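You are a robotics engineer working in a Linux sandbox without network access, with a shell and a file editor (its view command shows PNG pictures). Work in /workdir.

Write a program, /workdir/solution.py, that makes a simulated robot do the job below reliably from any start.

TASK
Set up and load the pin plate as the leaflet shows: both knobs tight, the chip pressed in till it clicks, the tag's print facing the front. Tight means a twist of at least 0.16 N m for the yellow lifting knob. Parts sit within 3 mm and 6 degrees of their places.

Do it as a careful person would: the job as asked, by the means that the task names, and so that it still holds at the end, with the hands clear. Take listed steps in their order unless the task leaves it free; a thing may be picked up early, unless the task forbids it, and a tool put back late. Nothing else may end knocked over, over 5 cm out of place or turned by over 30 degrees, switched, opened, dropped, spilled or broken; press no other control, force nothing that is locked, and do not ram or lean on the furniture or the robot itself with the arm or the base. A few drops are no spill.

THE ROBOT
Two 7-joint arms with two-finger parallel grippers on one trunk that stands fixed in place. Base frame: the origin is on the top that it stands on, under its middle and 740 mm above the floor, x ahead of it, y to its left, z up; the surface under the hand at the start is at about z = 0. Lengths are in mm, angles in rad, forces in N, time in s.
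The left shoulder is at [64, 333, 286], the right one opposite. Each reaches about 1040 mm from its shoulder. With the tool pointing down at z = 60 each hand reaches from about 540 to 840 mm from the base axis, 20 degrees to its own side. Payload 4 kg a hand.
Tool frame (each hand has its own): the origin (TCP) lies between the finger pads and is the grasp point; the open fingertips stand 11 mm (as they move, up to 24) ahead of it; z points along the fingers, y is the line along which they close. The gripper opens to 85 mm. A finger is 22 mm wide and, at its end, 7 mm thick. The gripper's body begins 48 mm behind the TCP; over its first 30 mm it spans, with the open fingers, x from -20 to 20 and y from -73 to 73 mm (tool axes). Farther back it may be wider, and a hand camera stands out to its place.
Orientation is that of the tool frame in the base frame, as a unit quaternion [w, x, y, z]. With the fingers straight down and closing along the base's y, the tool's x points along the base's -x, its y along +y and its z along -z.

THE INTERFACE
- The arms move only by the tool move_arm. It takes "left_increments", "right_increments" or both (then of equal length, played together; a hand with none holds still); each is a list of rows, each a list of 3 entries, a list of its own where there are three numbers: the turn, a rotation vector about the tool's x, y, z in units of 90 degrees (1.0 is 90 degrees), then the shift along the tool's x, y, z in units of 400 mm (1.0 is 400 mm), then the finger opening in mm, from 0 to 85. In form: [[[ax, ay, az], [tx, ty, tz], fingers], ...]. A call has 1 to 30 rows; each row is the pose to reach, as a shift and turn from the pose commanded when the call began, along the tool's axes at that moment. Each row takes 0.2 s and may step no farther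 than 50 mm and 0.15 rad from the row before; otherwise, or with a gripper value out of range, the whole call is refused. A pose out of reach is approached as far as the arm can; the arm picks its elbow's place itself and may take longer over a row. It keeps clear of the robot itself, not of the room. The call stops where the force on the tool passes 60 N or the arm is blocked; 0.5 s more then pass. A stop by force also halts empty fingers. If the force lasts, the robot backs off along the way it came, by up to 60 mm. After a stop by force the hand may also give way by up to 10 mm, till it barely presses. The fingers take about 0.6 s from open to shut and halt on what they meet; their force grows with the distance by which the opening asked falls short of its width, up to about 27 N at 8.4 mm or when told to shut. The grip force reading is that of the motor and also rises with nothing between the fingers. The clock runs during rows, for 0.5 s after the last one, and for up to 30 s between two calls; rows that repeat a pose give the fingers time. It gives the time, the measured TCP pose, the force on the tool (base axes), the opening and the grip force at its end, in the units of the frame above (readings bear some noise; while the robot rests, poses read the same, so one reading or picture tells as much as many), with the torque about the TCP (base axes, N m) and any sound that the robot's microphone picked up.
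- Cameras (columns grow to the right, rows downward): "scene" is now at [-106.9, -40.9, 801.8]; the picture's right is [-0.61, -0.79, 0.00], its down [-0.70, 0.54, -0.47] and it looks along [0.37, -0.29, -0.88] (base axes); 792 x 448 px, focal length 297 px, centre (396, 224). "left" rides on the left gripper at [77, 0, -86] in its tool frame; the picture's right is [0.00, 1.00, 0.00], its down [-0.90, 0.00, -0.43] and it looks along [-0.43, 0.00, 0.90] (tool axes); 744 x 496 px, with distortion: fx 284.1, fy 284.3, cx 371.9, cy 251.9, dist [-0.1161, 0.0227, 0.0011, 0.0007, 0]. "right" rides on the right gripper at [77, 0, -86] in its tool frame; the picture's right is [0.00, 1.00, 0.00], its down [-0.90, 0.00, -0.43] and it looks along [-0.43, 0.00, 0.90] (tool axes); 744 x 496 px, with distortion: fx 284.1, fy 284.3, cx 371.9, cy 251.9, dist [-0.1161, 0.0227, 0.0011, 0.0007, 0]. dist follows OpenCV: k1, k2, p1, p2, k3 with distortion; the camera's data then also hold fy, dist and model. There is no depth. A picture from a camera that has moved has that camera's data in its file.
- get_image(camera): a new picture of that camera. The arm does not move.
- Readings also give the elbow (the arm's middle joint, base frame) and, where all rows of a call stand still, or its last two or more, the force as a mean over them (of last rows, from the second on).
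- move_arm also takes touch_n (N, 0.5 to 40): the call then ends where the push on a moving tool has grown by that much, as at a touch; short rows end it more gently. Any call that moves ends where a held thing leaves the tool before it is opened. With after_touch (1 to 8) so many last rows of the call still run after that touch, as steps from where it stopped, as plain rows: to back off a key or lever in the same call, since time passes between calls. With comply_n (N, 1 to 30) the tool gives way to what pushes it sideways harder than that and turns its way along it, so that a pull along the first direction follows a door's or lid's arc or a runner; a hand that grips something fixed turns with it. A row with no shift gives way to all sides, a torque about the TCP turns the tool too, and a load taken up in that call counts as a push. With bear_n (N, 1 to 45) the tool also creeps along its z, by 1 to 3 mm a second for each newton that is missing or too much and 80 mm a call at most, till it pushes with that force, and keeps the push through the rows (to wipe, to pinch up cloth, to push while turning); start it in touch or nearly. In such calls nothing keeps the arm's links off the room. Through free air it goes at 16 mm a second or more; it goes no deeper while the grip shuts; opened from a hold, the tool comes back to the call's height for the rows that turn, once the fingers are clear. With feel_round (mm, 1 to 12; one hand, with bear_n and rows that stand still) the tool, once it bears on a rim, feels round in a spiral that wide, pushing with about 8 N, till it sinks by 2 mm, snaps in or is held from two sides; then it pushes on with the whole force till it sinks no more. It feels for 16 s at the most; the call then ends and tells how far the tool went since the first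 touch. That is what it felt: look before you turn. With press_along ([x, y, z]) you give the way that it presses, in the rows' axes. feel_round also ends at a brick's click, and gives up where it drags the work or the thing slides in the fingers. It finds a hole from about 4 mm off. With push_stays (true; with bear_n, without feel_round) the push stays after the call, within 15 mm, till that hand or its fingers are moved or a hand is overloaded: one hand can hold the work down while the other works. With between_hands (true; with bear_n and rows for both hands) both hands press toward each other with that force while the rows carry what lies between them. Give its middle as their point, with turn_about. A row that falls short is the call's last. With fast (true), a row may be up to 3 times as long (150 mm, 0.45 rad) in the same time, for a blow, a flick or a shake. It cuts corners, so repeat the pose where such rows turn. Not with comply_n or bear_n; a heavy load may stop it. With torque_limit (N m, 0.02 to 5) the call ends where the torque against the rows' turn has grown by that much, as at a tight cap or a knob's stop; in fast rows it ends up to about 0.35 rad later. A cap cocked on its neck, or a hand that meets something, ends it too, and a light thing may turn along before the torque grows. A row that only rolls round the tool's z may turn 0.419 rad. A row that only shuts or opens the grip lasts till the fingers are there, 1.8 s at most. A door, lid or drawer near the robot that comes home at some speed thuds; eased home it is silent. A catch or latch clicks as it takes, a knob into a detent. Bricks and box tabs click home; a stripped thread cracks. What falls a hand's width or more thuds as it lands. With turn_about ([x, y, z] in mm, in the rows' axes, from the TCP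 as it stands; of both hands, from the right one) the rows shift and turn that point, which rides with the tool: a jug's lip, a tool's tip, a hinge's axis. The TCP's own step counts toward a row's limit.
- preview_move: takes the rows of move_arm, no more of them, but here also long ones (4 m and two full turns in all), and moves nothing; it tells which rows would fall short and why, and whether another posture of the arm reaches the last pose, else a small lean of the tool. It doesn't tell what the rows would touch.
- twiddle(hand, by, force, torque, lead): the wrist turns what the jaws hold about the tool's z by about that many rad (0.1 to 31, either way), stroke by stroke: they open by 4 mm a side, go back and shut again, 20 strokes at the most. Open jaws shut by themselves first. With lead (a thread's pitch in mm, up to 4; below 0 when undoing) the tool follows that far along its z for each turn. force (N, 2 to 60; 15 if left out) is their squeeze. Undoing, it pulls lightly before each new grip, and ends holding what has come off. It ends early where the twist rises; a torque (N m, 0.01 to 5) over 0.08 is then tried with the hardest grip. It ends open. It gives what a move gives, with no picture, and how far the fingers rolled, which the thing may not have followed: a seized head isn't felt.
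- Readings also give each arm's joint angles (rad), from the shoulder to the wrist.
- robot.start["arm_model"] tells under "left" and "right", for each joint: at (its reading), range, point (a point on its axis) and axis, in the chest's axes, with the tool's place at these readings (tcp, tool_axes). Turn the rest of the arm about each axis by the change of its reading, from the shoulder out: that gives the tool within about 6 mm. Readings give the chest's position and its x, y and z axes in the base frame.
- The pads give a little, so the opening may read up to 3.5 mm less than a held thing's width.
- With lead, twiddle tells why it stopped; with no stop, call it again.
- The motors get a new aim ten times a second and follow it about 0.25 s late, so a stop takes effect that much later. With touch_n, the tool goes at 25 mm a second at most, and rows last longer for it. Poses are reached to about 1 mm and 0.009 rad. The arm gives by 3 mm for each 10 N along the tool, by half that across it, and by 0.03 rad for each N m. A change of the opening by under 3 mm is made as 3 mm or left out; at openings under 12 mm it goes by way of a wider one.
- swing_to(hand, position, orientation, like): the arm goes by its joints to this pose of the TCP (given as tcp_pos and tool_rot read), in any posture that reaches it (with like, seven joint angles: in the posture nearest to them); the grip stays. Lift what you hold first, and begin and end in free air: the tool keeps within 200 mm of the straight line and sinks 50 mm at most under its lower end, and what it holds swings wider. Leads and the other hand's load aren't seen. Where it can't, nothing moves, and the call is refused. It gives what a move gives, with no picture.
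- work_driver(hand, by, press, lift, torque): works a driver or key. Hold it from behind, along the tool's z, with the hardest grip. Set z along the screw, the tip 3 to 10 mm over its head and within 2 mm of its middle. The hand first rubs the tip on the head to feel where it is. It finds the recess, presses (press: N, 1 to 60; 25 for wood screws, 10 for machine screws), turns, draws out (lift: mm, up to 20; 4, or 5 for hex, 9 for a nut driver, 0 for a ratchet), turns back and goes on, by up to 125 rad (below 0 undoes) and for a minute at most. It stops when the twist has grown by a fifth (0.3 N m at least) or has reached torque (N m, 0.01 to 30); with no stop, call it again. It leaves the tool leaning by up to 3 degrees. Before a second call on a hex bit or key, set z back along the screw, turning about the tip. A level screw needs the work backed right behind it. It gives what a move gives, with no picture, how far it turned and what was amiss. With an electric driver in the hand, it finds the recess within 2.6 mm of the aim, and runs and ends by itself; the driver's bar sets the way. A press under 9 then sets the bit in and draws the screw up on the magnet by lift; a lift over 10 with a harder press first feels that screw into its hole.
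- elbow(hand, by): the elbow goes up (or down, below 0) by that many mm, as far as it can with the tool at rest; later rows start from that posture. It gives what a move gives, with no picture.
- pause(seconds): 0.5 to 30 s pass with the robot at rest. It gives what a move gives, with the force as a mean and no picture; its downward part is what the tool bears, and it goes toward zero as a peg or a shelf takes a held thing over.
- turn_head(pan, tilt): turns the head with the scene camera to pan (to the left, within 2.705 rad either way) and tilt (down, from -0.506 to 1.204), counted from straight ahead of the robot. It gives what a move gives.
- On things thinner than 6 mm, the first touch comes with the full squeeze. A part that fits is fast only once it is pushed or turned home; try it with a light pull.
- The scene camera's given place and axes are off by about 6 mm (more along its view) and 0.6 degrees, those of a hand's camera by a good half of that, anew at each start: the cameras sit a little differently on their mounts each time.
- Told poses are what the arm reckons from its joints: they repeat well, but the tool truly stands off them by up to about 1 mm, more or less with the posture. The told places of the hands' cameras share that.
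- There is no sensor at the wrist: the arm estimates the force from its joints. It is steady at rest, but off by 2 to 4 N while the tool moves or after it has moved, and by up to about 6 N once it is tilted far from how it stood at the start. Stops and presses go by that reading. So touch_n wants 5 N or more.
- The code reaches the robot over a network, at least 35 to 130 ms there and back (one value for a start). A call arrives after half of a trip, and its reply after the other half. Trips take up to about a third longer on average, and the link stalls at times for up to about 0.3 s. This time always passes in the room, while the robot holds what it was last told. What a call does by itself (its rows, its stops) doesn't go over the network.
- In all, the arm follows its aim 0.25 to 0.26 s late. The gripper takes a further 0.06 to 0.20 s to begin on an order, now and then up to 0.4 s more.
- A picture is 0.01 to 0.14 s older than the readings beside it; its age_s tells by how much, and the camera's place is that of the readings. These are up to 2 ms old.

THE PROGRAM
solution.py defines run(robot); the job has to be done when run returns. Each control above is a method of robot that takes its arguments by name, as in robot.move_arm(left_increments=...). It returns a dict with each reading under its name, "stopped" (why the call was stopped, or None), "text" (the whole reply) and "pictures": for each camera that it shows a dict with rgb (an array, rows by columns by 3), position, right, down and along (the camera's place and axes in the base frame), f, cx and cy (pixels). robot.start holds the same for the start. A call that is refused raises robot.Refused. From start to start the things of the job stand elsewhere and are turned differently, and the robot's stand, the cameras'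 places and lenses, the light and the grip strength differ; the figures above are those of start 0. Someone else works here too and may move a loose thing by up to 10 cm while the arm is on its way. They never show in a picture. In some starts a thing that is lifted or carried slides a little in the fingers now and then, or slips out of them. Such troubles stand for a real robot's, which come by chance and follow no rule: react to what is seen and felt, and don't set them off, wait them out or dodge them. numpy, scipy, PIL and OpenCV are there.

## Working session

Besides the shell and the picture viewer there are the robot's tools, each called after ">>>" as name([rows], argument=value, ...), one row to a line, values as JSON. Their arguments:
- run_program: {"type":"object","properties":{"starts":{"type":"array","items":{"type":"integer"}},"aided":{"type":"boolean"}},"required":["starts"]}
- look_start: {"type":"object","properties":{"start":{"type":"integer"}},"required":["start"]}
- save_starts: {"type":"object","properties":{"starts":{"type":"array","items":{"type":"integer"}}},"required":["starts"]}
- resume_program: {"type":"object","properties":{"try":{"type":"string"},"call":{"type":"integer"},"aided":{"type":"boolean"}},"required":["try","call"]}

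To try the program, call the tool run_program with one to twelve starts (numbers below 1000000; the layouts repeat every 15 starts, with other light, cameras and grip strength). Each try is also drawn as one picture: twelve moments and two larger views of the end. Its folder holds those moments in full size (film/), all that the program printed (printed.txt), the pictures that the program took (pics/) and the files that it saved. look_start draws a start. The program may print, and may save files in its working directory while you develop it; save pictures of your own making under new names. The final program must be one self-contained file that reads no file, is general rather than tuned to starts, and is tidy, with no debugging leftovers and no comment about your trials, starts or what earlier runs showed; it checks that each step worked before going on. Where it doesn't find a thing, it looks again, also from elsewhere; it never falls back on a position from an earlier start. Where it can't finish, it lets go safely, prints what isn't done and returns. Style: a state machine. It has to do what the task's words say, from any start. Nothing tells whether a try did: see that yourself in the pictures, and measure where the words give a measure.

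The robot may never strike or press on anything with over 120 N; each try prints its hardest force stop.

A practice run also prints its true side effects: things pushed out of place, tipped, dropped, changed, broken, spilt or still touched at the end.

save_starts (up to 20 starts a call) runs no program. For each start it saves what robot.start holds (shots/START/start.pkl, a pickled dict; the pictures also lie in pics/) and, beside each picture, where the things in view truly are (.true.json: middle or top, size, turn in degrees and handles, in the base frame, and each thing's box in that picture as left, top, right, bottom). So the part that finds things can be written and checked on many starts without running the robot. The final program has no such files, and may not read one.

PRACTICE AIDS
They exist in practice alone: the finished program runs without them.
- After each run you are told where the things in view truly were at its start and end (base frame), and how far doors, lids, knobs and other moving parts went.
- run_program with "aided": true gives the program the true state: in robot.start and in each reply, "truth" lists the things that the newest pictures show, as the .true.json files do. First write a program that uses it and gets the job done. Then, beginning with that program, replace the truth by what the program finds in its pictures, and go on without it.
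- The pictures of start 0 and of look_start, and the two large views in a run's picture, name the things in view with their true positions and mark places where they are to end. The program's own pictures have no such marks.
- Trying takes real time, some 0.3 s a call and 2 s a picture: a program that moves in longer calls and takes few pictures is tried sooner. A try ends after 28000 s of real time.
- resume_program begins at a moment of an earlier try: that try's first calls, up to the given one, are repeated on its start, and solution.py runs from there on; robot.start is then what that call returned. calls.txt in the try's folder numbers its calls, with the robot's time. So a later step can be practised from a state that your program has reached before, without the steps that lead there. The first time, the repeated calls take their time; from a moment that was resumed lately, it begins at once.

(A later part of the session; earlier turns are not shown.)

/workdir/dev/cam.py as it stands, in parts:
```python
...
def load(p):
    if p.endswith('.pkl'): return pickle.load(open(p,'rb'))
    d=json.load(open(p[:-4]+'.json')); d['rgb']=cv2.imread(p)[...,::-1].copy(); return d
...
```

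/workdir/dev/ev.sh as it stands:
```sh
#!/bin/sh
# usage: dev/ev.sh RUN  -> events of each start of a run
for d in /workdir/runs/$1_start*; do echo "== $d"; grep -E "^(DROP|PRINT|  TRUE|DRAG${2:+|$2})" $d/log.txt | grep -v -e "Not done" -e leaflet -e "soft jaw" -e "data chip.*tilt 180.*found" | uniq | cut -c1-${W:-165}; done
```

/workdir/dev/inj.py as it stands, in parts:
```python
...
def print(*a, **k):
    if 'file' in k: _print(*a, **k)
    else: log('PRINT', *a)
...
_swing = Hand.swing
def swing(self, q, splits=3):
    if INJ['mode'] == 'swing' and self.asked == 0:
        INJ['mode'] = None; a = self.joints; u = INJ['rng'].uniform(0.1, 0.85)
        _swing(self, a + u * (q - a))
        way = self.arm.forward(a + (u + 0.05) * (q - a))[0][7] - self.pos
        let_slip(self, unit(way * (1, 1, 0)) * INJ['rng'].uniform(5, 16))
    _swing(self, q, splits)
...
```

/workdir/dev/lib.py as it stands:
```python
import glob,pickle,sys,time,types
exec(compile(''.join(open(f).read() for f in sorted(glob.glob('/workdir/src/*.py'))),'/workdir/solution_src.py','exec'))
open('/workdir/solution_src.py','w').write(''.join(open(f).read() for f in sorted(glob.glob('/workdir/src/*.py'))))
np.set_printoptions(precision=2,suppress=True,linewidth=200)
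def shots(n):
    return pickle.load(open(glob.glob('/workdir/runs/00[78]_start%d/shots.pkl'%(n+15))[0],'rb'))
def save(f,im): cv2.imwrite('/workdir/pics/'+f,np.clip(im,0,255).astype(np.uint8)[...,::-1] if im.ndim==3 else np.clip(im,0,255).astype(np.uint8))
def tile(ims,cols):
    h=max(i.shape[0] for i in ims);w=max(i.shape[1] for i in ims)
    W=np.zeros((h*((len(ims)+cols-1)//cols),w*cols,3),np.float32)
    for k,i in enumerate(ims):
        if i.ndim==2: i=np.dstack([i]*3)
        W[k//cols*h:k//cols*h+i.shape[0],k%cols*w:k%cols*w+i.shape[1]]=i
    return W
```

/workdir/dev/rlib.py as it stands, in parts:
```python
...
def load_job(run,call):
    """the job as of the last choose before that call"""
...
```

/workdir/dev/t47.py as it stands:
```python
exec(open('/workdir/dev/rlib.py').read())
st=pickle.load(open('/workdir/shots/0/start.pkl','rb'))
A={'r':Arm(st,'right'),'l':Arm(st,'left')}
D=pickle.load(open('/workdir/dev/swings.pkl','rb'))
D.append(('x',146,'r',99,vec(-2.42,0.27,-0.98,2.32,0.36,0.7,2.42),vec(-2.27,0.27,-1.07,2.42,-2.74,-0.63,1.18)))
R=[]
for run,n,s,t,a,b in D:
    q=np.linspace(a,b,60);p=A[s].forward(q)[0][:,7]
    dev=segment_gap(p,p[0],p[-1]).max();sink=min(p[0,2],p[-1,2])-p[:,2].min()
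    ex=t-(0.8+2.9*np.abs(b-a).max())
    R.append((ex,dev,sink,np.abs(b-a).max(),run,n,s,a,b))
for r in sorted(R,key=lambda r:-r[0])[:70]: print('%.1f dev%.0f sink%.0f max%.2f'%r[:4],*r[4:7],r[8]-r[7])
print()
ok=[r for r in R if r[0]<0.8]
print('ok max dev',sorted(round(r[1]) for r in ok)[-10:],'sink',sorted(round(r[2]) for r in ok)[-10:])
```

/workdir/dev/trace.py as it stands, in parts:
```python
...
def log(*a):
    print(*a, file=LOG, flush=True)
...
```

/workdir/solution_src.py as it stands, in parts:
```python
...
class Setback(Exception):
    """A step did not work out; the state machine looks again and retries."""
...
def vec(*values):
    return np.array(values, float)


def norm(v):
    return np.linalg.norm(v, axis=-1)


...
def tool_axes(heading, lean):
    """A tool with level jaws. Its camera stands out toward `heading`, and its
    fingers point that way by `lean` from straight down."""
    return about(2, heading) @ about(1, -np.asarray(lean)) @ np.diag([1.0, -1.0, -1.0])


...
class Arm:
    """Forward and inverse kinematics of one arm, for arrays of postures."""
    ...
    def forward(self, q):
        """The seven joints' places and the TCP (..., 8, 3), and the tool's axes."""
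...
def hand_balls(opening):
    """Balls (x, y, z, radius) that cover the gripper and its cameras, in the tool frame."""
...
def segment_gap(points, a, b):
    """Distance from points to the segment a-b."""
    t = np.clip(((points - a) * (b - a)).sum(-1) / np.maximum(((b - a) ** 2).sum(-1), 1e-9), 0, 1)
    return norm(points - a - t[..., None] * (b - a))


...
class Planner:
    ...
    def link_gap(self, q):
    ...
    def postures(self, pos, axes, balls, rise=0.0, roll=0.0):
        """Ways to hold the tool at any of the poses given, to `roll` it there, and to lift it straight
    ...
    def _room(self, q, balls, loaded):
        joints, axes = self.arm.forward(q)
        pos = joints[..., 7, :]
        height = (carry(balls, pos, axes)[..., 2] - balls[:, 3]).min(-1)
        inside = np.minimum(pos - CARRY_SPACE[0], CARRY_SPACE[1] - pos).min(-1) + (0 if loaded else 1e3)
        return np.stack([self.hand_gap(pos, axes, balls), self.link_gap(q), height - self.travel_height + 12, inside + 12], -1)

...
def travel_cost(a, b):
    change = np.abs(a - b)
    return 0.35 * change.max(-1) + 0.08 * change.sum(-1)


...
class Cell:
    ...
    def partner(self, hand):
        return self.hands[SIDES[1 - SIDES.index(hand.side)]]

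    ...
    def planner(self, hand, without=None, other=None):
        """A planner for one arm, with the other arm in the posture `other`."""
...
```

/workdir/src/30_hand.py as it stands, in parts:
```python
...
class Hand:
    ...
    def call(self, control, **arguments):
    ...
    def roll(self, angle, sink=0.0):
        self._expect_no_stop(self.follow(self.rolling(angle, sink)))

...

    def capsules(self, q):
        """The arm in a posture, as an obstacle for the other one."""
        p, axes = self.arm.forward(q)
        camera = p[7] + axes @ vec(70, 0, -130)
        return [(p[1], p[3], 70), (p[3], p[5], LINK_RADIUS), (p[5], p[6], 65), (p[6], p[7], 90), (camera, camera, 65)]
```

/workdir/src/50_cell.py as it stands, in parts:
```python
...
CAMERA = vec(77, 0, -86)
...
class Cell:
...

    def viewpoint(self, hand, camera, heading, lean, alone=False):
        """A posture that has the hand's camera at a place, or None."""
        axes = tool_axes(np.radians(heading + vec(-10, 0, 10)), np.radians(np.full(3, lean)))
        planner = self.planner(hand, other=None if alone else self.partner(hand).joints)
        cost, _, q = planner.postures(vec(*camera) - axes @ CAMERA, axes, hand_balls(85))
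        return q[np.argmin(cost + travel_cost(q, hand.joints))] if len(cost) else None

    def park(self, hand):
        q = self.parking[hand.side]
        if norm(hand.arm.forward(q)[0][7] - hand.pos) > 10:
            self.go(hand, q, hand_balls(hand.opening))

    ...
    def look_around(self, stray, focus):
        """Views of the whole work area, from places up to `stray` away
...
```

```bash
cd /workdir; cat >> dev/t47.py <<'E'
print('----')
def prevline(run,n):
    L=open(glob.glob('/workdir/runs/*'+run)[0]+'/log.txt').read().split('\n')
    i=next(k for k,l in enumerate(L) if re.match(r'\s+%d t\d+ swing'%n,l));return L[i-1]
for r in sorted(R,key=lambda r:-r[1]):
    if r[4]=='x' or not(r[1]>150 or r[0]>1): continue
    if not re.match(r'\s+\d+ t',prevline(r[4],r[5])): continue
    print('%.1f dev%.0f sink%.0f max%.2f'%r[:4],*r[4:7],r[8]-r[7])
E
OPENBLAS_NUM_THREADS=1 python3 dev/t47.py | sed -n '/----/,$p' | head -70
```

```text
----
0.4 dev412 sink0 max2.74 022_start62 395 r [-0.85 -0.12  1.09 -0.77  2.74  2.03 -0.9 ]
0.1 dev408 sink0 max2.81 023_start67 298 r [ 0.63  0.87  1.66 -0.66 -2.26  2.39 -2.81]
2.8 dev372 sink0 max2.90 023_start67 190 r [-2.9   0.02 -1.65  0.57  2.65  2.77  0.04]
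1.5 dev366 sink0 max2.50 022_start64 594 r [ 0.46  0.6   1.69 -0.79 -2.5   2.2  -2.36]
0.1 dev365 sink0 max2.84 023_start67 342 r [-1.87 -0.17 -0.68 -0.52 -2.84  2.18 -2.25]
2.1 dev317 sink0 max3.24 022_start63 1061 r [-0.12 -0.26 -0.6  -0.46 -2.8   2.16 -3.24]
3.2 dev313 sink0 max2.77 023_start69 154 r [ 1.19 -0.84  1.5   0.42  2.66  2.77 -1.54]
-1.0 dev311 sink0 max2.53 020_start52 434 l [ 2.53  1.55  1.83 -0.1   0.42 -0.46 -1.04]
-0.9 dev310 sink0 max2.54 020_start47 424 l [ 2.54  1.54  1.85 -0.09  0.4  -0.47 -1.04]
1.3 dev301 sink0 max2.79 023_start66 92 r [ 0.35 -0.74  1.2   0.59  2.68  2.79 -0.9 ]
1.4 dev301 sink0 max2.76 022_start64 1064 r [ 0.41 -0.13  1.07 -0.73  2.76  2.08 -1.58]
0.1 dev300 sink0 max2.77 023_start67 208 r [-1.69 -0.17 -0.71 -0.7  -2.77  2.02 -1.99]
0.4 dev296 sink0 max2.73 022_start62 990 r [ 0.66  0.58  1.52 -0.85 -2.53  2.17 -2.73]
3.5 dev295 sink0 max2.83 022_start68 504 r [ 0.86  0.59  1.63 -0.8  -2.5   2.19 -2.83]
3.1 dev294 sink0 max3.03 022_start63 1143 r [-0.36 -0.22 -0.65 -0.5  -2.81  2.17 -3.03]
-0.0 dev293 sink0 max2.36 020_start47 60 l [ 2.36  1.49  1.86 -0.12  0.35 -0.45 -1.1 ]
-0.3 dev291 sink0 max2.37 017_start32 52 l [ 2.37  1.49  1.86 -0.12  0.36 -0.45 -1.1 ]
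1.5 dev288 sink0 max3.21 022_start62 506 r [-0.6  -0.31 -0.48 -0.37 -2.82  2.19 -3.21]
0.7 dev285 sink0 max2.72 022_start68 204 r [ 0.44 -0.17  0.96 -0.7   2.72  2.06 -2.3 ]
-0.4 dev277 sink0 max2.36 023_start67 216 l [ 2.36  1.59  1.74 -1.29  0.54  0.3  -2.24]
0.4 dev273 sink0 max2.38 022_start64 1033 r [ 0.76 -0.38  1.36 -0.73  2.38  2.17 -1.62]
3.7 dev266 sink0 max2.72 023_start69 84 r [ 0.59 -0.23  0.85 -0.59  2.72  2.11 -2.6 ]
1.4 dev264 sink0 max2.41 023_start65 118 r [ 0.87 -0.33  1.44 -0.85  2.41  2.13 -1.94]
-0.9 dev263 sink0 max2.40 020_start52 368 l [ 2.4   1.42  1.84 -0.82  0.21 -0.08 -0.41]
2.5 dev262 sink0 max2.39 023_start67 149 r [ 0.82 -0.35  1.4  -0.85  2.39  2.14 -1.93]
2.0 dev262 sink0 max2.38 023_start66 111 r [ 0.91 -0.35  1.5  -0.85  2.38  2.14 -1.92]
-0.9 dev259 sink0 max2.41 020_start49 532 l [ 2.41  1.41  1.84 -0.82  0.22 -0.07 -0.4 ]
-0.8 dev259 sink0 max2.41 020_start47 358 l [ 2.41  1.41  1.85 -0.82  0.21 -0.06 -0.4 ]
1.2 dev259 sink0 max2.72 022_start68 269 r [ 0.61 -0.17  0.95 -0.7   2.72  2.06 -2.49]
0.2 dev257 sink0 max2.99 023_start69 234 r [-0.72 -0.23 -0.63 -0.52 -2.78  2.14 -2.99]
0.3 dev256 sink0 max2.66 020_start54 333 l [ 0.41 -1.5   1.66  1.23  0.06 -0.37  2.66]
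2.6 dev256 sink0 max3.23 022_start68 607 r [-0.73 -0.23 -0.6  -0.52 -2.79  2.13 -3.23]
0.0 dev255 sink0 max2.72 023_start66 63 r [ 0.82 -0.12  1.22 -0.83  2.72  2.03 -2.42]
-0.0 dev254 sink0 max1.80 023_start67 296 r [-1.17 -1.04 -0.75 -0.13  1.8  -1.6  -0.17]
-1.0 dev254 sink0 max2.64 020_start47 380 l [ 2.64  1.22  1.9   0.39  0.48 -0.89 -1.27]
1.7 dev254 sink0 max2.73 022_start64 1002 r [ 0.82 -0.12  1.19 -0.8   2.73  2.06 -1.87]
-0.7 dev253 sink0 max2.63 020_start49 554 l [ 2.63  1.22  1.9   0.4   0.5  -0.88 -1.3 ]
2.7 dev252 sink0 max2.72 022_start61 549 r [ 0.66 -0.17  0.96 -0.72  2.72  2.06 -2.51]
-1.0 dev252 sink0 max2.65 020_start52 390 l [ 2.65  1.22  1.9   0.4   0.49 -0.89 -1.28]
1.8 dev252 sink0 max2.71 023_start67 101 r [ 0.79 -0.12  1.18 -0.83  2.71  2.02 -2.41]
0.4 dev251 sink0 max2.72 022_start63 692 r [ 0.79 -0.12  1.17 -0.82  2.72  2.03 -2.42]
0.2 dev250 sink0 max1.68 020_start51 106 l [ 0.67 -1.68  1.45  0.9   1.08  0.42  0.94]
-0.6 dev249 sink0 max1.69 022_start63 154 l [ 0.66 -1.69  1.4   0.92  1.13  0.38  0.93]
-0.7 dev248 sink0 max2.10 020_start47 402 l [ 2.1   1.37  1.8  -0.84  0.17  0.   -0.44]
-0.8 dev247 sink0 max2.10 020_start49 576 l [ 2.1   1.38  1.76 -0.84  0.19 -0.01 -0.46]
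-0.8 dev246 sink0 max2.10 020_start52 412 l [ 2.1   1.37  1.79 -0.83  0.18 -0.01 -0.45]
-0.7 dev240 sink0 max2.56 017_start32 107 l [ 2.56  1.27  1.79  0.12  0.39 -0.68 -1.1 ]
-1.0 dev237 sink0 max2.57 020_start45 489 l [ 2.57  1.27  1.79  0.13  0.39 -0.69 -1.11]
3.0 dev237 sink0 max3.19 022_start64 918 r [ 1.29  0.6   1.71 -0.77 -2.5   2.19 -3.19]
-0.9 dev236 sink0 max2.56 020_start49 466 l [ 2.56  1.27  1.78  0.13  0.4  -0.69 -1.12]
-0.9 dev227 sink0 max2.53 022_start64 1068 l [ 2.53  1.3   1.7  -0.12  0.49 -0.7  -1.25]
1.5 dev225 sink0 max2.37 022_start64 1095 r [ 1.05 -0.33  1.37 -0.89  2.37  2.11 -1.79]
-0.8 dev224 sink0 max2.28 023_start67 153 l [ 2.28  1.42  1.6  -0.48  0.38 -0.25 -0.54]
-0.0 dev223 sink2 max2.98 022_start63 948 r [-1.5  -0.68  1.41 -0.34 -0.93  0.27 -2.98]
-0.9 dev222 sink0 max2.30 022_start64 202 l [ 2.3   1.4   1.61 -0.47  0.36 -0.25 -0.53]
-0.1 dev217 sink0 max2.79 022_start63 962 l [ 0.43 -0.03  0.59 -0.05  2.79  1.54  1.94]
-0.0 dev214 sink0 max2.76 022_start62 502 r [ 0.56  0.05  0.72  0.02  2.76 -1.48 -0.83]
-0.1 dev208 sink0 max2.09 022_start64 592 r [-1.19 -0.71 -0.48 -0.04  2.09 -1.45 -0.44]
-0.1 dev204 sink0 max3.10 022_start64 969 r [ 1.08  0.37  1.62 -0.9  -2.77  2.05 -3.1 ]
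0.4 dev203 sink0 max2.13 022_start68 502 r [-0.93 -0.68 -0.42 -0.05  2.13 -1.43 -0.29]
0.2 dev202 sink0 max2.74 022_start64 523 r [ 0.65  0.05  0.81  0.03  2.74 -1.41 -0.8 ]
1.3 dev202 sink0 max2.04 022_start60 399 r [-0.84 -0.72 -0.26  0.    2.04 -1.45  0.03]
-0.1 dev202 sink0 max2.54 022_start60 162 l [ 0.38 -1.28  1.28  0.83  0.42 -0.13  2.54]
3.0 dev202 sink0 max3.17 022_start60 401 r [ 1.29  0.41  1.76 -0.85 -2.73  2.05 -3.17]
4.9 dev200 sink0 max2.76 022_start63 1172 r [-0.44 -0.04 -0.61  0.   -2.76  1.41 -2.56]
-0.1 dev199 sink11 max2.14 022_start63 960 l [-1.2  -0.12 -1.68 -0.02 -2.14 -1.71  0.18]
1.8 dev199 sink0 max2.78 022_start64 525 r [-0.59 -0.02 -0.72 -0.08 -2.78  1.43 -1.93]
-0.7 dev197 sink0 max2.03 022_start63 939 r [ 2.03  0.26 -0.08  0.27  0.02 -0.52 -1.25]
-0.1 dev196 sink13 max2.17 023_start67 340 r [ 1.17 -0.24  1.89  0.04  2.17 -1.69 -0.61]
```

```bash
cd /workdir; cat > dev/t45.py <<'E'
exec(open('/workdir/dev/rlib.py').read())
J=load_job('023_start69',146);c=J.cell;h=c.hands['right']
a=vec(-2.42,0.27,-0.98,2.32,0.36,0.7,2.42);b=vec(-2.27,0.27,-1.07,2.42,-2.74,-0.63,1.18)
P=c.planner(h,None,c.partner(h).joints)
for t in np.linspace(0,1,11):
    q=a+t*(b-a);p,ax=h.arm.forward(q);print(t.round(1),q,p[7],ax[:,2],P._room(q[None],hand_balls(85),False)[0],p[3])
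qb=vec(-2.42,1.05,-0.98,2.52,-1.69,0.08,2.29);p,ax=h.arm.forward(qb);print(p[7],ax[:,2])
E
OPENBLAS_NUM_THREADS=1 python3 dev/t45.py; grep -c . runs/023_start69/calls.txt; grep -i refus runs/*/calls.txt | head; sed -n 195,200p runs/023_start69/log.txt | cut -c1-100; grep -n "^ *146 t" runs/023_start69/log.txt
```

```text
0.0 [-2.42  0.27 -0.98  2.32  0.36  0.7   2.42] [  55.35 -581.74  144.19] [-0.01 -0.   -1.  ] [  88.08   88.31   66.44 1077.81] [ -25.88 -394.58  692.74]
0.1 [-2.4   0.27 -0.99  2.33  0.05  0.57  2.3 ] [ 126.84 -598.97  150.23] [ 0.21 -0.07 -0.98] [ 115.75  118.77   62.98 1071.77] [ -24.92 -395.81  692.75]
0.2 [-2.39  0.27 -1.    2.34 -0.26  0.43  2.17] [ 178.37 -629.15  166.68] [ 0.35 -0.17 -0.92] [ 129.63  161.96   73.1  1055.32] [ -23.93 -397.02  692.76]
0.3 [-2.38  0.27 -1.01  2.35 -0.57  0.3   2.05] [ 205.53 -665.66  185.47] [ 0.42 -0.3  -0.85] [ 140.41  181.85   90.29 1036.53] [ -22.93 -398.22  692.76]
0.4 [-2.36  0.27 -1.02  2.36 -0.88  0.17  1.92] [ 208.45 -700.14  199.38] [ 0.42 -0.42 -0.8 ] [ 145.49  178.72  107.21 1022.62] [ -21.91 -399.4   692.77]
0.5 [-2.34  0.27 -1.02  2.37 -1.19  0.03  1.8 ] [ 191.55 -724.05  203.48] [ 0.35 -0.51 -0.79] [ 143.63  175.57  117.63 1018.52] [ -20.87 -400.56  692.78]
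0.6 [-2.33  0.27 -1.03  2.38 -1.5  -0.1   1.68] [ 162.61 -730.22  196.14] [ 0.24 -0.54 -0.81] [ 137.    172.41  113.31 1025.86] [ -19.82 -401.71  692.79]
0.7 [-2.31  0.27 -1.04  2.39 -1.81 -0.23  1.55] [ 131.24 -714.21  179.3 ] [ 0.12 -0.5  -0.86] [ 122.58  169.22   91.12 1042.7 ] [ -18.75 -402.85  692.8 ]
0.8 [-2.3   0.27 -1.05  2.4  -2.12 -0.36  1.43] [ 107.08 -675.33  158.01] [ 0.03 -0.39 -0.92] [ 109.04  166.02   68.57 1063.99] [ -17.67 -403.97  692.8 ]
0.9 [-2.29  0.27 -1.06  2.41 -2.43 -0.5   1.3 ] [  98.07 -616.92  139.33] [-0.02 -0.21 -0.98] [ 115.53  150.29   53.61 1082.67] [ -16.57 -405.07  692.81]
1.0 [-2.27  0.27 -1.07  2.42 -2.74 -0.63  1.18] [ 108.98 -545.98  130.84] [ 0.  0. -1.] [  83.32  107.9    53.22 1091.16] [ -15.46 -406.16  692.82]
[ 256.31 -573.41   94.39] [ 0.78 -0.02 -0.63]
242
    146 t306 swing r   pos [ 256.2 -572.4   93.4] F [ 1.4  1.2 -1.8] T [-0.2  -0.24 -0.07] op 85.2 g
  plate Plate(origin=array([ 200.  , -488.53,    0.13]), yaw=np.float64(0.0012891058946870142)) {'ri
  parts [('pin', [214, -767, 25], 1), ('pin', [214, -731, 25], 1), ('pin', [250, -766, 25], 1), ('pi
  done [0, 0, 0, 0, 0, 0, 0, 0, 0, 0, 0, 0, 0, 0, 0, 0, 0, 0, 0, 0] cpu 0.2
PRINT survey: the right arm did not arrive: stopped (right hand): the arm was blocked (upper arm on 
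RECOVER
195:    146 t306 swing r   pos [ 256.2 -572.4   93.4] F [ 1.4  1.2 -1.8] T [-0.2  -0.24 -0.07] op 85.2 gf 0.0 q [-2.42  1.05 -0.98  2.52 -1.69  0.08  2.29] stopped (right hand): the arm was blocked (upper arm on something outside); the commanded pose is now the measured one the right upper arm leant on something, up to 91 N | hardest press of base, trunk or arm so far: 89 N | stops so far: 1
```

```bash
cd /workdir; cat > dev/t47.py <<'E'
exec(open('/workdir/dev/rlib.py').read())
st=pickle.load(open('/workdir/shots/0/start.pkl','rb'))
A={'r':Arm(st,'right'),'l':Arm(st,'left')}
D=pickle.load(open('/workdir/dev/swings.pkl','rb'))
D.append(('x',146,'r',99,vec(-2.42,0.27,-0.98,2.32,0.36,0.7,2.42),vec(-2.27,0.27,-1.07,2.42,-2.74,-0.63,1.18)))
R=[]
for run,n,s,t,a,b in D:
    q=np.linspace(a,b,60);p=A[s].forward(q)[0][:,7];f=p*(1,1,0)
    dev=segment_gap(p,p[0],p[-1]).max();hd=segment_gap(f,f[0],f[-1]).max()
    w=np.abs(b-a)
    ex=t-(0.8+2.9*np.abs(b-a).max())
    R.append((ex,dev,hd,norm(p[-1]-p[0]),np.abs(b-a).max(),run,n,s,a,b))
for r in sorted(R,key=lambda r:-r[2])[:50]: print('%.1f dev%.0f hdev%.0f len%.0f max%.2f'%r[:5],*r[5:8],r[9]-r[8])
E
OPENBLAS_NUM_THREADS=1 python3 dev/t47.py
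```

```text
0.4 dev412 hdev383 len519 max2.74 022_start62 395 r [-0.85 -0.12  1.09 -0.77  2.74  2.03 -0.9 ]
0.1 dev365 hdev348 len471 max2.84 023_start67 342 r [-1.87 -0.17 -0.68 -0.52 -2.84  2.18 -2.25]
1.5 dev366 hdev314 len490 max2.50 022_start64 594 r [ 0.46  0.6   1.69 -0.79 -2.5   2.2  -2.36]
-0.1 dev311 hdev311 len1027 max2.71 017_start32 34 l [-2.55 -0.85 -1.14  0.98  0.13  0.98  2.71]
0.1 dev408 hdev300 len515 max2.81 023_start67 298 r [ 0.63  0.87  1.66 -0.66 -2.26  2.39 -2.81]
0.1 dev300 hdev297 len415 max2.77 023_start67 208 r [-1.69 -0.17 -0.71 -0.7  -2.77  2.02 -1.99]
1.4 dev301 hdev296 len273 max2.76 022_start64 1064 r [ 0.41 -0.13  1.07 -0.73  2.76  2.08 -1.58]
3.1 dev294 hdev289 len199 max3.03 022_start63 1143 r [-0.36 -0.22 -0.65 -0.5  -2.81  2.17 -3.03]
1.5 dev288 hdev285 len225 max3.21 022_start62 506 r [-0.6  -0.31 -0.48 -0.37 -2.82  2.19 -3.21]
2.1 dev317 hdev284 len233 max3.24 022_start63 1061 r [-0.12 -0.26 -0.6  -0.46 -2.8   2.16 -3.24]
0.7 dev285 hdev283 len251 max2.72 022_start68 204 r [ 0.44 -0.17  0.96 -0.7   2.72  2.06 -2.3 ]
0.4 dev273 hdev271 len255 max2.38 022_start64 1033 r [ 0.76 -0.38  1.36 -0.73  2.38  2.17 -1.62]
3.2 dev313 hdev270 len198 max2.77 023_start69 154 r [ 1.19 -0.84  1.5   0.42  2.66  2.77 -1.54]
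0.4 dev296 hdev266 len418 max2.73 022_start62 990 r [ 0.66  0.58  1.52 -0.85 -2.53  2.17 -2.73]
2.8 dev372 hdev265 len294 max2.90 023_start67 190 r [-2.9   0.02 -1.65  0.57  2.65  2.77  0.04]
3.7 dev266 hdev265 len214 max2.72 023_start69 84 r [ 0.59 -0.23  0.85 -0.59  2.72  2.11 -2.6 ]
1.4 dev264 hdev261 len270 max2.41 023_start65 118 r [ 0.87 -0.33  1.44 -0.85  2.41  2.13 -1.94]
3.5 dev295 hdev261 len405 max2.83 022_start68 504 r [ 0.86  0.59  1.63 -0.8  -2.5   2.19 -2.83]
2.5 dev262 hdev260 len274 max2.39 023_start67 149 r [ 0.82 -0.35  1.4  -0.85  2.39  2.14 -1.93]
2.0 dev262 hdev259 len274 max2.38 023_start66 111 r [ 0.91 -0.35  1.5  -0.85  2.38  2.14 -1.92]
1.2 dev259 hdev258 len234 max2.72 022_start68 269 r [ 0.61 -0.17  0.95 -0.7   2.72  2.06 -2.49]
0.2 dev257 hdev255 len219 max2.99 023_start69 234 r [-0.72 -0.23 -0.63 -0.52 -2.78  2.14 -2.99]
0.0 dev255 hdev255 len262 max2.72 023_start66 63 r [ 0.82 -0.12  1.22 -0.83  2.72  2.03 -2.42]
2.6 dev256 hdev254 len225 max3.23 022_start68 607 r [-0.73 -0.23 -0.6  -0.52 -2.79  2.13 -3.23]
1.7 dev254 hdev253 len253 max2.73 022_start64 1002 r [ 0.82 -0.12  1.19 -0.8   2.73  2.06 -1.87]
2.7 dev252 hdev252 len237 max2.72 022_start61 549 r [ 0.66 -0.17  0.96 -0.72  2.72  2.06 -2.51]
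1.8 dev252 hdev251 len262 max2.71 023_start67 101 r [ 0.79 -0.12  1.18 -0.83  2.71  2.02 -2.41]
0.4 dev251 hdev251 len261 max2.72 022_start63 692 r [ 0.79 -0.12  1.17 -0.82  2.72  2.03 -2.42]
1.3 dev301 hdev239 len236 max2.79 023_start66 92 r [ 0.35 -0.74  1.2   0.59  2.68  2.79 -0.9 ]
1.5 dev225 hdev222 len275 max2.37 022_start64 1095 r [ 1.05 -0.33  1.37 -0.89  2.37  2.11 -1.79]
3.0 dev237 hdev217 len339 max3.19 022_start64 918 r [ 1.29  0.6   1.71 -0.77 -2.5   2.19 -3.19]
-0.0 dev223 hdev216 len728 max2.98 022_start63 948 r [-1.5  -0.68  1.41 -0.34 -0.93  0.27 -2.98]
23.5 dev211 hdev210 len755 max2.89 023_start67 358 l [-2.42 -0.86 -1.88  1.41  0.84 -0.23  2.89]
-0.1 dev204 hdev203 len342 max3.10 022_start64 969 r [ 1.08  0.37  1.62 -0.9  -2.77  2.05 -3.1 ]
-0.0 dev214 hdev203 len2 max2.76 022_start62 502 r [ 0.56  0.05  0.72  0.02  2.76 -1.48 -0.83]
-0.1 dev217 hdev202 len21 max2.79 022_start63 962 l [ 0.43 -0.03  0.59 -0.05  2.79  1.54  1.94]
3.0 dev202 hdev200 len330 max3.17 022_start60 401 r [ 1.29  0.41  1.76 -0.85 -2.73  2.05 -3.17]
-0.1 dev199 hdev199 len5 max2.14 022_start63 960 l [-1.2  -0.12 -1.68 -0.02 -2.14 -1.71  0.18]
-0.7 dev197 hdev197 len669 max2.03 022_start63 939 r [ 2.03  0.26 -0.08  0.27  0.02 -0.52 -1.25]
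-0.1 dev196 hdev196 len81 max2.17 023_start67 340 r [ 1.17 -0.24  1.89  0.04  2.17 -1.69 -0.61]
7.3 dev196 hdev196 len760 max3.14 023_start67 314 l [-2.43 -0.76 -1.48  1.23  0.45 -0.12  3.14]
89.2 dev205 hdev194 len66 max3.10 x 146 r [ 0.15  0.   -0.09  0.1  -3.1  -1.33 -1.24]
0.2 dev202 hdev193 len6 max2.74 022_start64 523 r [ 0.65  0.05  0.81  0.03  2.74 -1.41 -0.8 ]
6.1 dev192 hdev192 len735 max2.72 023_start67 268 l [-2.31 -0.84 -1.45  1.35  0.43 -0.17  2.72]
4.9 dev200 hdev191 len13 max2.76 022_start63 1172 r [-0.44 -0.04 -0.61  0.   -2.76  1.41 -2.56]
-0.1 dev192 hdev189 len5 max2.41 022_start63 1012 r [ 1.09 -0.04  1.39  0.05  2.41 -1.48 -0.44]
1.8 dev199 hdev188 len23 max2.78 022_start64 525 r [-0.59 -0.02 -0.72 -0.08 -2.78  1.43 -1.93]
26.6 dev187 hdev187 len724 max2.74 023_start67 404 l [-2.31 -0.8  -1.45  1.34  0.43 -0.2   2.74]
1.3 dev202 hdev180 len9 max2.04 022_start60 399 r [-0.84 -0.72 -0.26  0.    2.04 -1.45  0.03]
1.8 dev180 hdev180 len78 max1.89 023_start67 179 r [ 1.02  0.18 -0.12 -0.2  -1.56 -1.89  0.65]
```

```bash
cd /workdir; python3 - <<'E'
import re
p='src/30_hand.py';s=open(p).read()
old=s[s.index('    def swing(self, q, splits=3):'):s.index('    def capsules(self, q):')]
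new='''    def swing(self, q, splits=4):
        """Goes straight to a posture; in halves where the robot refuses the whole, or
        where the tool would swing so wide or so low that it would choose a way of its own."""
        way = self.arm.forward(np.linspace(self.joints, q, 21))[0][:, 7]
        wide = segment_gap(way, way[0], way[-1]).max() > 110 or way[:, 2].min() < way[[0, -1], 2].min() - 25
        if (wide and splits) or not self._swung(q):
            if not splits:
                raise Setback(f"the {self.side} arm may not swing there")
            self.swing((self.joints + q) / 2, splits - 1)
            self.swing(q, splits - 1)

    def _swung(self, q):
        joints, axes = self.arm.forward(q)
        try:
            reply = self.call("swing_to", hand=self.side, position=joints[7].tolist(), like=q.tolist(),
                              orientation=np.roll(Rotation.from_matrix(axes).as_quat(), 1).tolist())
        except Setback:
            return False
        miss = np.inf if reply["stopped"] else norm(self.pos - joints[7])
        self.aim = (joints[7], axes) if miss < 3 else (self.pos, self.axes)
        if miss > 15:
            raise Setback(f"the {self.side} arm did not arrive: {reply['stopped']}")
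        return True

'''
s=s.replace(old,new);open(p,'w').write(s)
p='src/50_cell.py';s=open(p).read()
old=s[s.index('    def viewpoint('):s.index('    def park(')]
new='''    def viewpoint(self, hand, camera, heading, lean, alone=False):
        """An easy posture that has the hand's camera at a place, or None."""
        offsets = vec(-30, -20, -10, 0, 10, 20, 30)
        axes = tool_axes(np.radians(heading + offsets), np.radians(np.full(len(offsets), lean)))
        planner = self.planner(hand, other=None if alone else self.partner(hand).joints)
        cost, pose, q = planner.postures(vec(*camera) - axes @ CAMERA, axes, hand_balls(85))
        cost = cost + travel_cost(q, hand.joints) + 0.1 * np.maximum(np.abs(offsets[pose]) - 10, 0)
        easy = (q[:, 5] > 0) & (planner.link_gap(q) > 15) if len(q) else []
        return q[easy][cost[easy].argmin()] if np.any(easy) else None

'''
s=s.replace(old,new);open(p,'w').write(s)
E
sed -i 's/def swing(self, q, splits=3):/def swing(self, q, splits=4):/' dev/inj.py
cat > dev/t45.py <<'E'
exec(open('/workdir/dev/rlib.py').read())
J=load_job('023_start69',146);c=J.cell
print(c.parking)
for h in c.hands.values():
    sw=h.swing
    def swing(q,h=h,sw=sw): print('   swing',h.side,q,h.arm.forward(q)[0][7]);sw(q)
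    h.swing=swing
c.picture=lambda hand:print('picture')
for stray,f in ((0,vec(132.5,-612.7,125)),(60,vec(250,-300,0))):
  try: c.look_around(stray,f)
  except Exception as e: print(e)
E
OPENBLAS_NUM_THREADS=1 python3 dev/t45.py | grep -v picture
```

```text
{'right': array([-1.38,  0.15,  0.  ,  1.61, -0.  ,  1.38, -0.37]), 'left': array([ 1.8 , -0.58,  1.41,  1.68,  0.57,  1.57,  2.54])}
   swing right [-1.22  0.08  0.    1.78  0.09  1.3  -1.77] [ 148.16 -647.98  307.62]
   swing right [-1.42 -0.31 -0.    2.15 -0.    1.3  -0.68] [  88.5  -503.32  294.  ]
   swing right [-0.34 -0.15 -0.    2.21 -0.    1.08  0.34] [ 263. -400.  244.]
   swing right [ 0.3  -0.02  0.    2.07  0.04  1.27  0.21] [ 271.4  -275.38  258.68]
   swing right [-0.46  0.12  0.    2.23 -0.08  0.96 -0.35] [ 271.66 -410.47  178.68]
   swing right [-1.08  0.15  0.    1.71 -0.    1.29  0.39] [ 231.01 -650.51  304.  ]
   swing right [-1.3   0.25  0.    2.24 -0.    0.65  1.3 ] [ 140.5 -612.7  134. ]
   swing right [-1.36  0.22  0.    2.28 -0.    0.64  2.76] [ 119.13 -603.53  134.  ]
   swing right [-1.35  0.24  0.    2.25 -0.    0.65 -1.79] [ 124.5 -612.7  134. ]
   swing right [-1.29  0.27  0.    2.21 -0.    0.66 -0.46] [ 145.87 -621.87  134.  ]
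   swing right [-1.38  0.15  0.    1.61 -0.    1.38 -0.37] [ 133.37 -694.17  334.  ]
   swing left [ 1.61  0.4   0.62  1.49 -0.32  1.37  2.01] [198.16 -97.99 287.62]
   swing left [ 1.06  0.77 -0.    1.15 -0.37  1.18  1.51] [ 262.9  -252.4   192.85]
   swing left [ 1.07  0.17 -0.    1.7   0.03  1.19 -0.39] [256.98 -15.51 297.62]
'NoneType' object has no attribute 'correct'
   swing left [ 1.8  -0.58  1.41  1.68  0.57  1.57  2.54] [405.82 413.39 333.99]
   swing right [-1.34 -0.05 -0.    1.84  0.09  1.33 -1.38] [ 103.2  -619.74  329.62]
   swing right [-1.28 -0.33 -0.    2.12 -0.    1.35 -0.79] [ 110.09 -492.11  305.18]
   swing right [-0.35  0.02  0.    2.12 -0.    1.    0.48] [ 315.98 -423.05  227.91]
   swing right [ 0.38 -0.06  0.    2.09 -0.01  1.28 -0.04] [ 247.8  -251.2   260.01]
   swing right [-0.63  0.04  0.    2.39 -0.    0.89 -0.  ] [ 198.06 -428.63  163.45]
   swing right [-1.09  0.2   0.    1.57 -0.    1.38  0.73] [ 243.77 -675.36  327.98]
   swing right [-1.66 -0.21 -1.57  2.49 -0.34  0.68 -0.12] [ 243.24 -297.41  141.24]
   swing right [-0.81  0.52 -1.24  2.3   0.71  0.8   0.95] [ 325.01 -298.17  128.52]
   swing right [-0.82  0.47 -1.39  2.48  0.75  0.72  2.15] [ 258.86 -278.7   119.22]
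   swing right [-2.19 -0.46 -1.69  2.33 -0.62  0.86 -1.  ] [ 306.84 -353.19  143.09]
   swing right [-1.38  0.15  0.    1.61 -0.    1.38 -0.37] [ 133.37 -694.17  334.  ]
   swing left [ 1.64  0.42  0.59  1.45 -0.32  1.38  1.98] [ 176.48 -115.15  287.34]
   swing left [ 1.03  1.16 -0.    0.39 -0.35  1.62  1.64] [ 322.61 -317.51  172.02]
   swing left [ 0.99  0.2  -0.    1.59  0.02  1.27 -0.21] [291.89 -18.69 320.79]
   swing left [ 1.34  0.86 -0.    1.13  0.    1.15 -1.81] [ 196.26 -260.58  123.02]
   swing left [ 1.23  0.74  0.    0.98 -0.02  1.05  2.45] [ 294.88 -336.94  262.79]
   swing left [ 1.36  0.78 -0.    1.2   0.    1.16  2.69] [ 181.33 -242.21  149.23]
   swing left [ 1.15  1.05  0.    0.4  -0.02  1.32  0.82] [ 380.1  -390.58  247.12]
   swing left [ 1.28  1.11 -0.    0.59  0.    1.44  0.79] [ 259.15 -328.57  124.19]
   swing left [ 1.3   0.89 -0.    1.    0.    1.25 -0.18] [ 226.61 -271.82  144.4 ]
'NoneType' object has no attribute 'correct'
```

```bash
cd /workdir; W=230 dev/ev.sh 023 FETCH | sed -n '/start67/,$p' | head -70; ls runs/023_start69/state* runs/023_start67/state*
```

```text
== /workdir/runs/023_start67
  TRUE nest pin [297.0, -197.0, 6.0] tilt 90 yaw 177.0 found 1.6 [-0.04 -1.    0.  ]
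FETCH pin [ 298.1 -198.2    5.8]L->[ 356.  -336.     5.8] RELAY lying left c1.8 open24 pick(l11 h-92) place(l11 h-90) foot[-22.  -0.  17.]
FETCH pin [ 357.7 -335.9    5.8]L->[ 287.  -148.3   24.8] RELAY right c3.7 open24 pick(l45 h90) place(l-45 h-45) foot[14. -0. 43.]
FETCH tag [ 170.5 -650.1   26.8]->[ 132.6 -512.1   30.8] right c2.2 open15 pick(l-11 h-90) place(l-11 h-90) foot[ 8. -0. 41.]
DROP 1 ('tag', 'swing') at [ 130.8 -501.6  126.9]
PRINT carry: the jaws do not hold the tag as they should
FETCH tag [ 140.5 -534.2   43.8]->[ 132.6 -512.1   30.8] right c1.8 open15 pick(l-34 h-90) place(l-34 h-90) foot[19. -0. 38.]
DROP 2 ('tag', 'swing') at [ 139.5 -459.2  133. ]
PRINT carry: the jaws do not hold the tag as they should
  TRUE aluminium billet [83.0, -237.0, 30.0] tilt 0 yaw 19.0 MISSED 131.4 [0. 0. 1.]
  TRUE green order tag [162.0, -490.0, 22.0] tilt 90 yaw 89.0 found 1.3 [-1.    0.02  0.  ]
FETCH tag [ 162.5 -490.9   21.3]L->[ 340.  -348.     1.3] RELAY lying right c3.4 open56 pick(l-34 h-1) place(l-34 h-90) foot[13. -0. 18.]
FETCH tag [ 340.7 -346.     1.3]L->[ 132.6 -512.1   30.8] right c7.6 open56 pick(l45 h-90) place(l-45 h180) foot[20. -0. 50.]
PRINT fetch: the fingers met something at the tag
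  TRUE green order tag [340.0, -346.0, 2.0] tilt 90 yaw 0.0 found 1.0 [0.01 1.   0.  ]
FETCH tag [ 340.7 -346.1    1.3]L->[ 132.6 -512.1   30.8] right c8.9 open56 pick(l-45 h90) place(l45 h-0) foot[-20.  -0.  50.]
PRINT fetch: the tag is not where it was
  TRUE green order tag [340.0, -346.0, 2.0] tilt 90 yaw 0.0 found 0.9 [0.01 1.   0.  ]
FETCH tag [ 340.6 -346.1    1.3]L->[ 132.6 -512.1   30.8] right c10.7 open56 pick(l45 h-90) place(l-45 h180) foot[20. -0. 50.]
PRINT fetch: the fingers met something at the tag
  TRUE green order tag [340.0, -346.0, 2.0] tilt 90 yaw 0.0 found 1.0 [0.01 1.   0.  ]
FETCH tag [ 340.7 -346.     1.3]L->[ 132.6 -512.1   30.8] right c11.9 open56 pick(l-45 h90) place(l45 h-0) foot[-20.  -0.  50.]
PRINT fetch: the tag is not where it was
  TRUE green order tag [340.0, -346.0, 2.0] tilt 90 yaw 0.0 found 1.1 [0.01 1.   0.  ]
FETCH tag [ 340.8 -346.     1.3]L->[ 132.6 -512.1   30.8] right c13.8 open56 pick(l45 h-90) place(l-45 h180) foot[20. -0. 50.]
PRINT fetch: the fingers met something at the tag
  TRUE green order tag [340.0, -346.0, 2.0] tilt 90 yaw 0.0 found 1.0 [0.01 1.   0.  ]
FETCH tag [ 340.6 -346.1    1.3]L->[ 132.6 -512.1   30.8] right c14.9 open56 pick(l-45 h90) place(l45 h-0) foot[-20.  -0.  50.]
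PRINT fetch: the tag is not where it was
== /workdir/runs/023_start69
  TRUE nest pin [272.0, -686.0, 6.0] tilt 90 yaw 5.0 found 2.1 [-0.08  1.    0.  ]
FETCH pin [ 272.4 -683.9    6.1]L->[ 286.3 -730.4   25.1] RELAY right c4.1 open24 pick(l34 h-85) place(l-56 h30) foot[20. -0. 39.]
FETCH tag [ 170.3 -748.6   27.1]->[ 132.2 -610.6   31.1] right c1.2 open15 pick(l0 h-90) place(l0 h-90) foot[ 0. -0. 40.]
DROP 1 ('tag', 'swing') at [ 132.1 -614.3  125.1]
PRINT carry: the jaws do not hold the tag as they should
  TRUE green order tag [150.0, -605.0, 22.0] tilt 90 yaw -112.0 found 2.1 [ 0.93 -0.37  0.  ]
FETCH tag [ 149.9 -603.    21.6]L->[ 170.3 -748.6   27.1] RELAY right c4.1 open62 pick(l45 h158) place(l-45 h-180) foot[20. -0. 50.]
FETCH tag [ 169.9 -747.9   27.1]->[ 132.2 -610.6   31.1] right c2.2 open15 pick(l-22 h-91) place(l-22 h-90) foot[14. -0. 40.]
DROP 2 ('tag', 'swing') at [ 144.9 -660.6  126.5]
PRINT carry: the jaws do not hold the tag as they should
PRINT survey: the right arm did not arrive: stopped (right hand): the arm was blocked (upper arm on something outside); the commanded pose is now the measured one
PRINT recover: the right arm fell short: stopped in row 2 (right hand): the arm was blocked (upper arm on something outside); the commanded pose is now the measured one
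  TRUE green order tag [152.0, -688.0, 24.0] tilt 180 yaw -90.0 found 1.3 [ 0.  0. -1.]
PRINT choose: no tag is in sight and in reach
  TRUE green order tag [152.0, -688.0, 24.0] tilt 180 yaw -90.0 found 1.6 [ 0.  0. -1.]
PRINT choose: no tag is in sight and in reach
  TRUE green order tag [152.0, -688.0, 24.0] tilt 180 yaw -90.0 found 1.6 [ 0.  0. -1.]
PRINT choose: no tag is in sight and in reach
runs/023_start67/state0022.pkl
runs/023_start67/state0040.pkl
runs/023_start67/state0061.pkl
runs/023_start67/state0108.pkl
runs/023_start67/state0156.pkl
runs/023_start67/state0176.pkl
runs/023_start67/state0223.pkl
runs/023_start67/state0267.pkl
runs/023_start67/state0313.pkl
runs/023_start67/state0357.pkl
runs/023_start67/state0403.pkl
runs/023_start69/state0022.pkl
runs/023_start69/state0044.pkl
runs/023_start69/state0091.pkl
runs/023_start69/state0111.pkl
runs/023_start69/state0180.pkl
runs/023_start69/state0210.pkl
runs/023_start69/state0241.pkl
```

```bash
cd /workdir; awk '/^FETCH tag \[ 340.7 -346.  /{f=1} f{print; if(++n>16) exit}' runs/023_start67/log.txt | cut -c1-330; awk '/^FETCH tag \[ 340.7 -346.1 /{f=1} f{print; if(++n>14) exit}' runs/023_start67/log.txt | cut -c1-330; sed -n '/^  parts/p' runs/023_start67/log.txt | tail -1
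```

```text
FETCH tag [ 340.7 -346.     1.3]L->[ 132.6 -512.1   30.8] right c7.6 open56 pick(l45 h-90) place(l-45 h180) foot[20. -0. 50.]
    177 t437 move_ r 2  pos [ 340.  -371.3  109.1] F [1.4 1.3 0.9] T [-0.26  0.15 -0.05] op 56.0 gf 0.0 q   
    178 t438 swing r   pos [ 428.7 -401.3  143.4] F [ 0.8 -0.5  0.5] T [0.08 0.06 0.07] op 56.0 gf 0.0 q [-0.56  0.42  0.08  2.12 -0.81  0.82 -0.43]  
    179 t446 swing r   pos [ 455.3 -329.2  141.2] F [-0.7  1.6 -2.1] T [-0.07 -0.16  0.  ] op 56.0 gf 0.0 q [ 0.46  0.6  -0.04  1.92 -2.37 -1.07  0.22]  
    180 t448 swing r   pos [ 340.7 -320.7  108.6] F [-1.1  2.1 -3.2] T [-0.2   0.03  0.09] op 56.0 gf 0.0 q [ 0.66  0.64 -0.03  2.15 -2.44 -1.04  0.3 ]  
    181 t448 picture 51 right truth []
  sighted [ 340.72 -345.76    1.27] moved [-0.01  0.21  0.  ] score 0.64 []
    182 t449 move_ r 3  pos [ 340.5 -320.3   38.2] F [-1.5  2.   0.8] T [-0.03 -0.06  0.34] op 56.0 gf 0.1 q   
    183 t449 picture 52 right truth [('green order tag', [340.0, -346.0, 2.0], 90, 0.0)]
  sighted [ 340.68 -345.89    1.27] moved [-0.04 -0.13  0.  ] score 0.63 [('green order tag', [340.0, -346.0, 2.0], 90, 0.0)]
    184 t450 move_ r 1  pos [ 340.4 -320.3   38. ] F [-0.8  1.6 -0.8] T [-0.12 -0.07  0.3 ] op 56.0 gf 0.1 q   
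    185 t451 move_ r 4 {'touch_n': 10} pos [ 341.  -319.5   37.2] F [-1.2  0.6 -0.2] T [-0.09 -0.15  0.04] op 56.0 gf 0.1 q [ 0.67  0.83 -0.01  2.15 -2.36 -0.88  0.16] stopped in row 3 (right hand): the force on the tool changed by as much as was asked; the commanded pose now lies on the row's line, as far along as the tool got 
PRINT fetch: the fingers met something at the tag
RECOVER
    186 t453 move_ r 7  pos [ 340.6 -320.5  103. ] F [-1.9  3.2 -4.6] T [-0.54 -0.23  0.01] op 56.0 gf 0.0 q   
SURVEY
    187 t454 move_ r 2  pos [ 340.6 -320.6  102.9] F [-1.9  3.3 -4.8] T [-0.54 -0.22  0.02] op 85.2 gf 0.0 q   
FETCH tag [ 340.7 -346.1    1.3]L->[ 132.6 -512.1   30.8] right c8.9 open56 pick(l-45 h90) place(l45 h-0) foot[-20.  -0.  50.]
    224 t582 swing l   pos [405.4 413.4 333.2] F [-0.7  0.4 -0.2] T [-0.07  0.01 -0.08] op 85.2 gf 0.0 q [-1.25  0.41 -1.42  1.62  0.4   1.46  2.76]  
    225 t583 move_ r 2  pos [ 133.3 -694.3  333.6] F [-0.9 -0.9  0.7] T [ 0.11 -0.15 -0.11] op 56.0 gf 0.0 q   
    226 t587 swing r   pos [ 340.6 -320.7  108.4] F [-2.1  0.1 -2.4] T [-0.27 -0.12  0.1 ] op 56.0 gf 0.0 q [ 0.14  0.82 -0.78  2.12  0.96  1.43 -0.07]  
    227 t587 picture 70 right truth []
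  sighted [ 341.56 -346.66    1.27] moved [ 0.9  -0.54  0.  ] score 0.70 [('green order tag', [340.0, -346.0, 2.0], 90, 0.0)]
    228 t589 move_ r 3  pos [ 341.2 -321.4   37.4] F [-1.2  1.  -2.4] T [-0.22 -0.19  0.24] op 56.0 gf 0.0 q   
    229 t589 picture 71 right truth [('green order tag', [340.0, -346.0, 2.0], 90, 0.0)]
  sighted [ 341.56 -346.66    1.27] moved [0. 0. 0.] score 0.05 [('green order tag', [340.0, -346.0, 2.0], 90, 0.0)]
PRINT fetch: the tag is not where it was
RECOVER
    230 t591 move_ r 7  pos [ 341.6 -321.7  103.2] F [-2.   0.7 -2.8] T [-0.22 -0.17  0.07] op 56.0 gf 0.0 q   
SURVEY
    231 t592 move_ r 2  pos [ 341.6 -321.7  103. ] F [-1.7  0.2 -3.1] T [-0.21 -0.16  0.09] op 85.2 gf 0.1 q   
    232 t596 swing r   pos [ 172.8 -670.3  292.7] F [-0.3  1.3 -1.5] T [ 0.13  0.04 -0.07] op 85.2 gf 0.1 q [-1.11  0.12  0.08  1.79  0.07  1.2  -1.2 ]  
  parts [('tag', [341, -346, 1], 0), ('pin', [214, -668, 25], 1), ('pin', [215, -632, 25], 1), ('pin', [250, -668, 25], 1), ('pin', [251, -632, 25], 1), ('pin', [286, -668, 25], 1), ('pin', [287, -632, 25], 1), ('pin', [215, -148, 25], 1), ('pin', [215, -112, 25], 1), ('pin', [251, -148, 25], 1), ('pin', [251, -112, 25], 1), ('pin', [287, -148, 25], 1), ('pin', [287, -112, 25], 1), ('bra', [345, -231, 30], 1), ('bra', [339, -771, 30], 1), ('alu', [147, -811, 30], 1), ('alu', [85, -237, 30], 1), ('kno', [86, -526, 15], 1), ('kno', [-38, -186, 15], 1), ('chi', [173, -131, 26], 1)]
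```

```bash
cd /workdir; cat > dev/t48.py <<'E'
exec(open('/workdir/dev/rlib.py').read())
run=sys.argv[1];ims=[]
for i in sys.argv[2:]:
    s,p,h,t=pickle.load(open('/workdir/runs/%s/p%03d.pkl'%(run,int(i)),'rb'));ims.append(np.asarray(p['rgb'],np.float32))
save('a.png',tile(ims,2))
E
python3 dev/t48.py 023_start67 51 52 70 71; ls runs/023_start67/film
```

```text
00_0s.png
01_24s.png
02_94s.png
03_139s.png
04_172s.png
05_217s.png
06_327s.png
07_432s.png
08_542s.png
09_696s.png
10_968s.png
11_1106s.png
```

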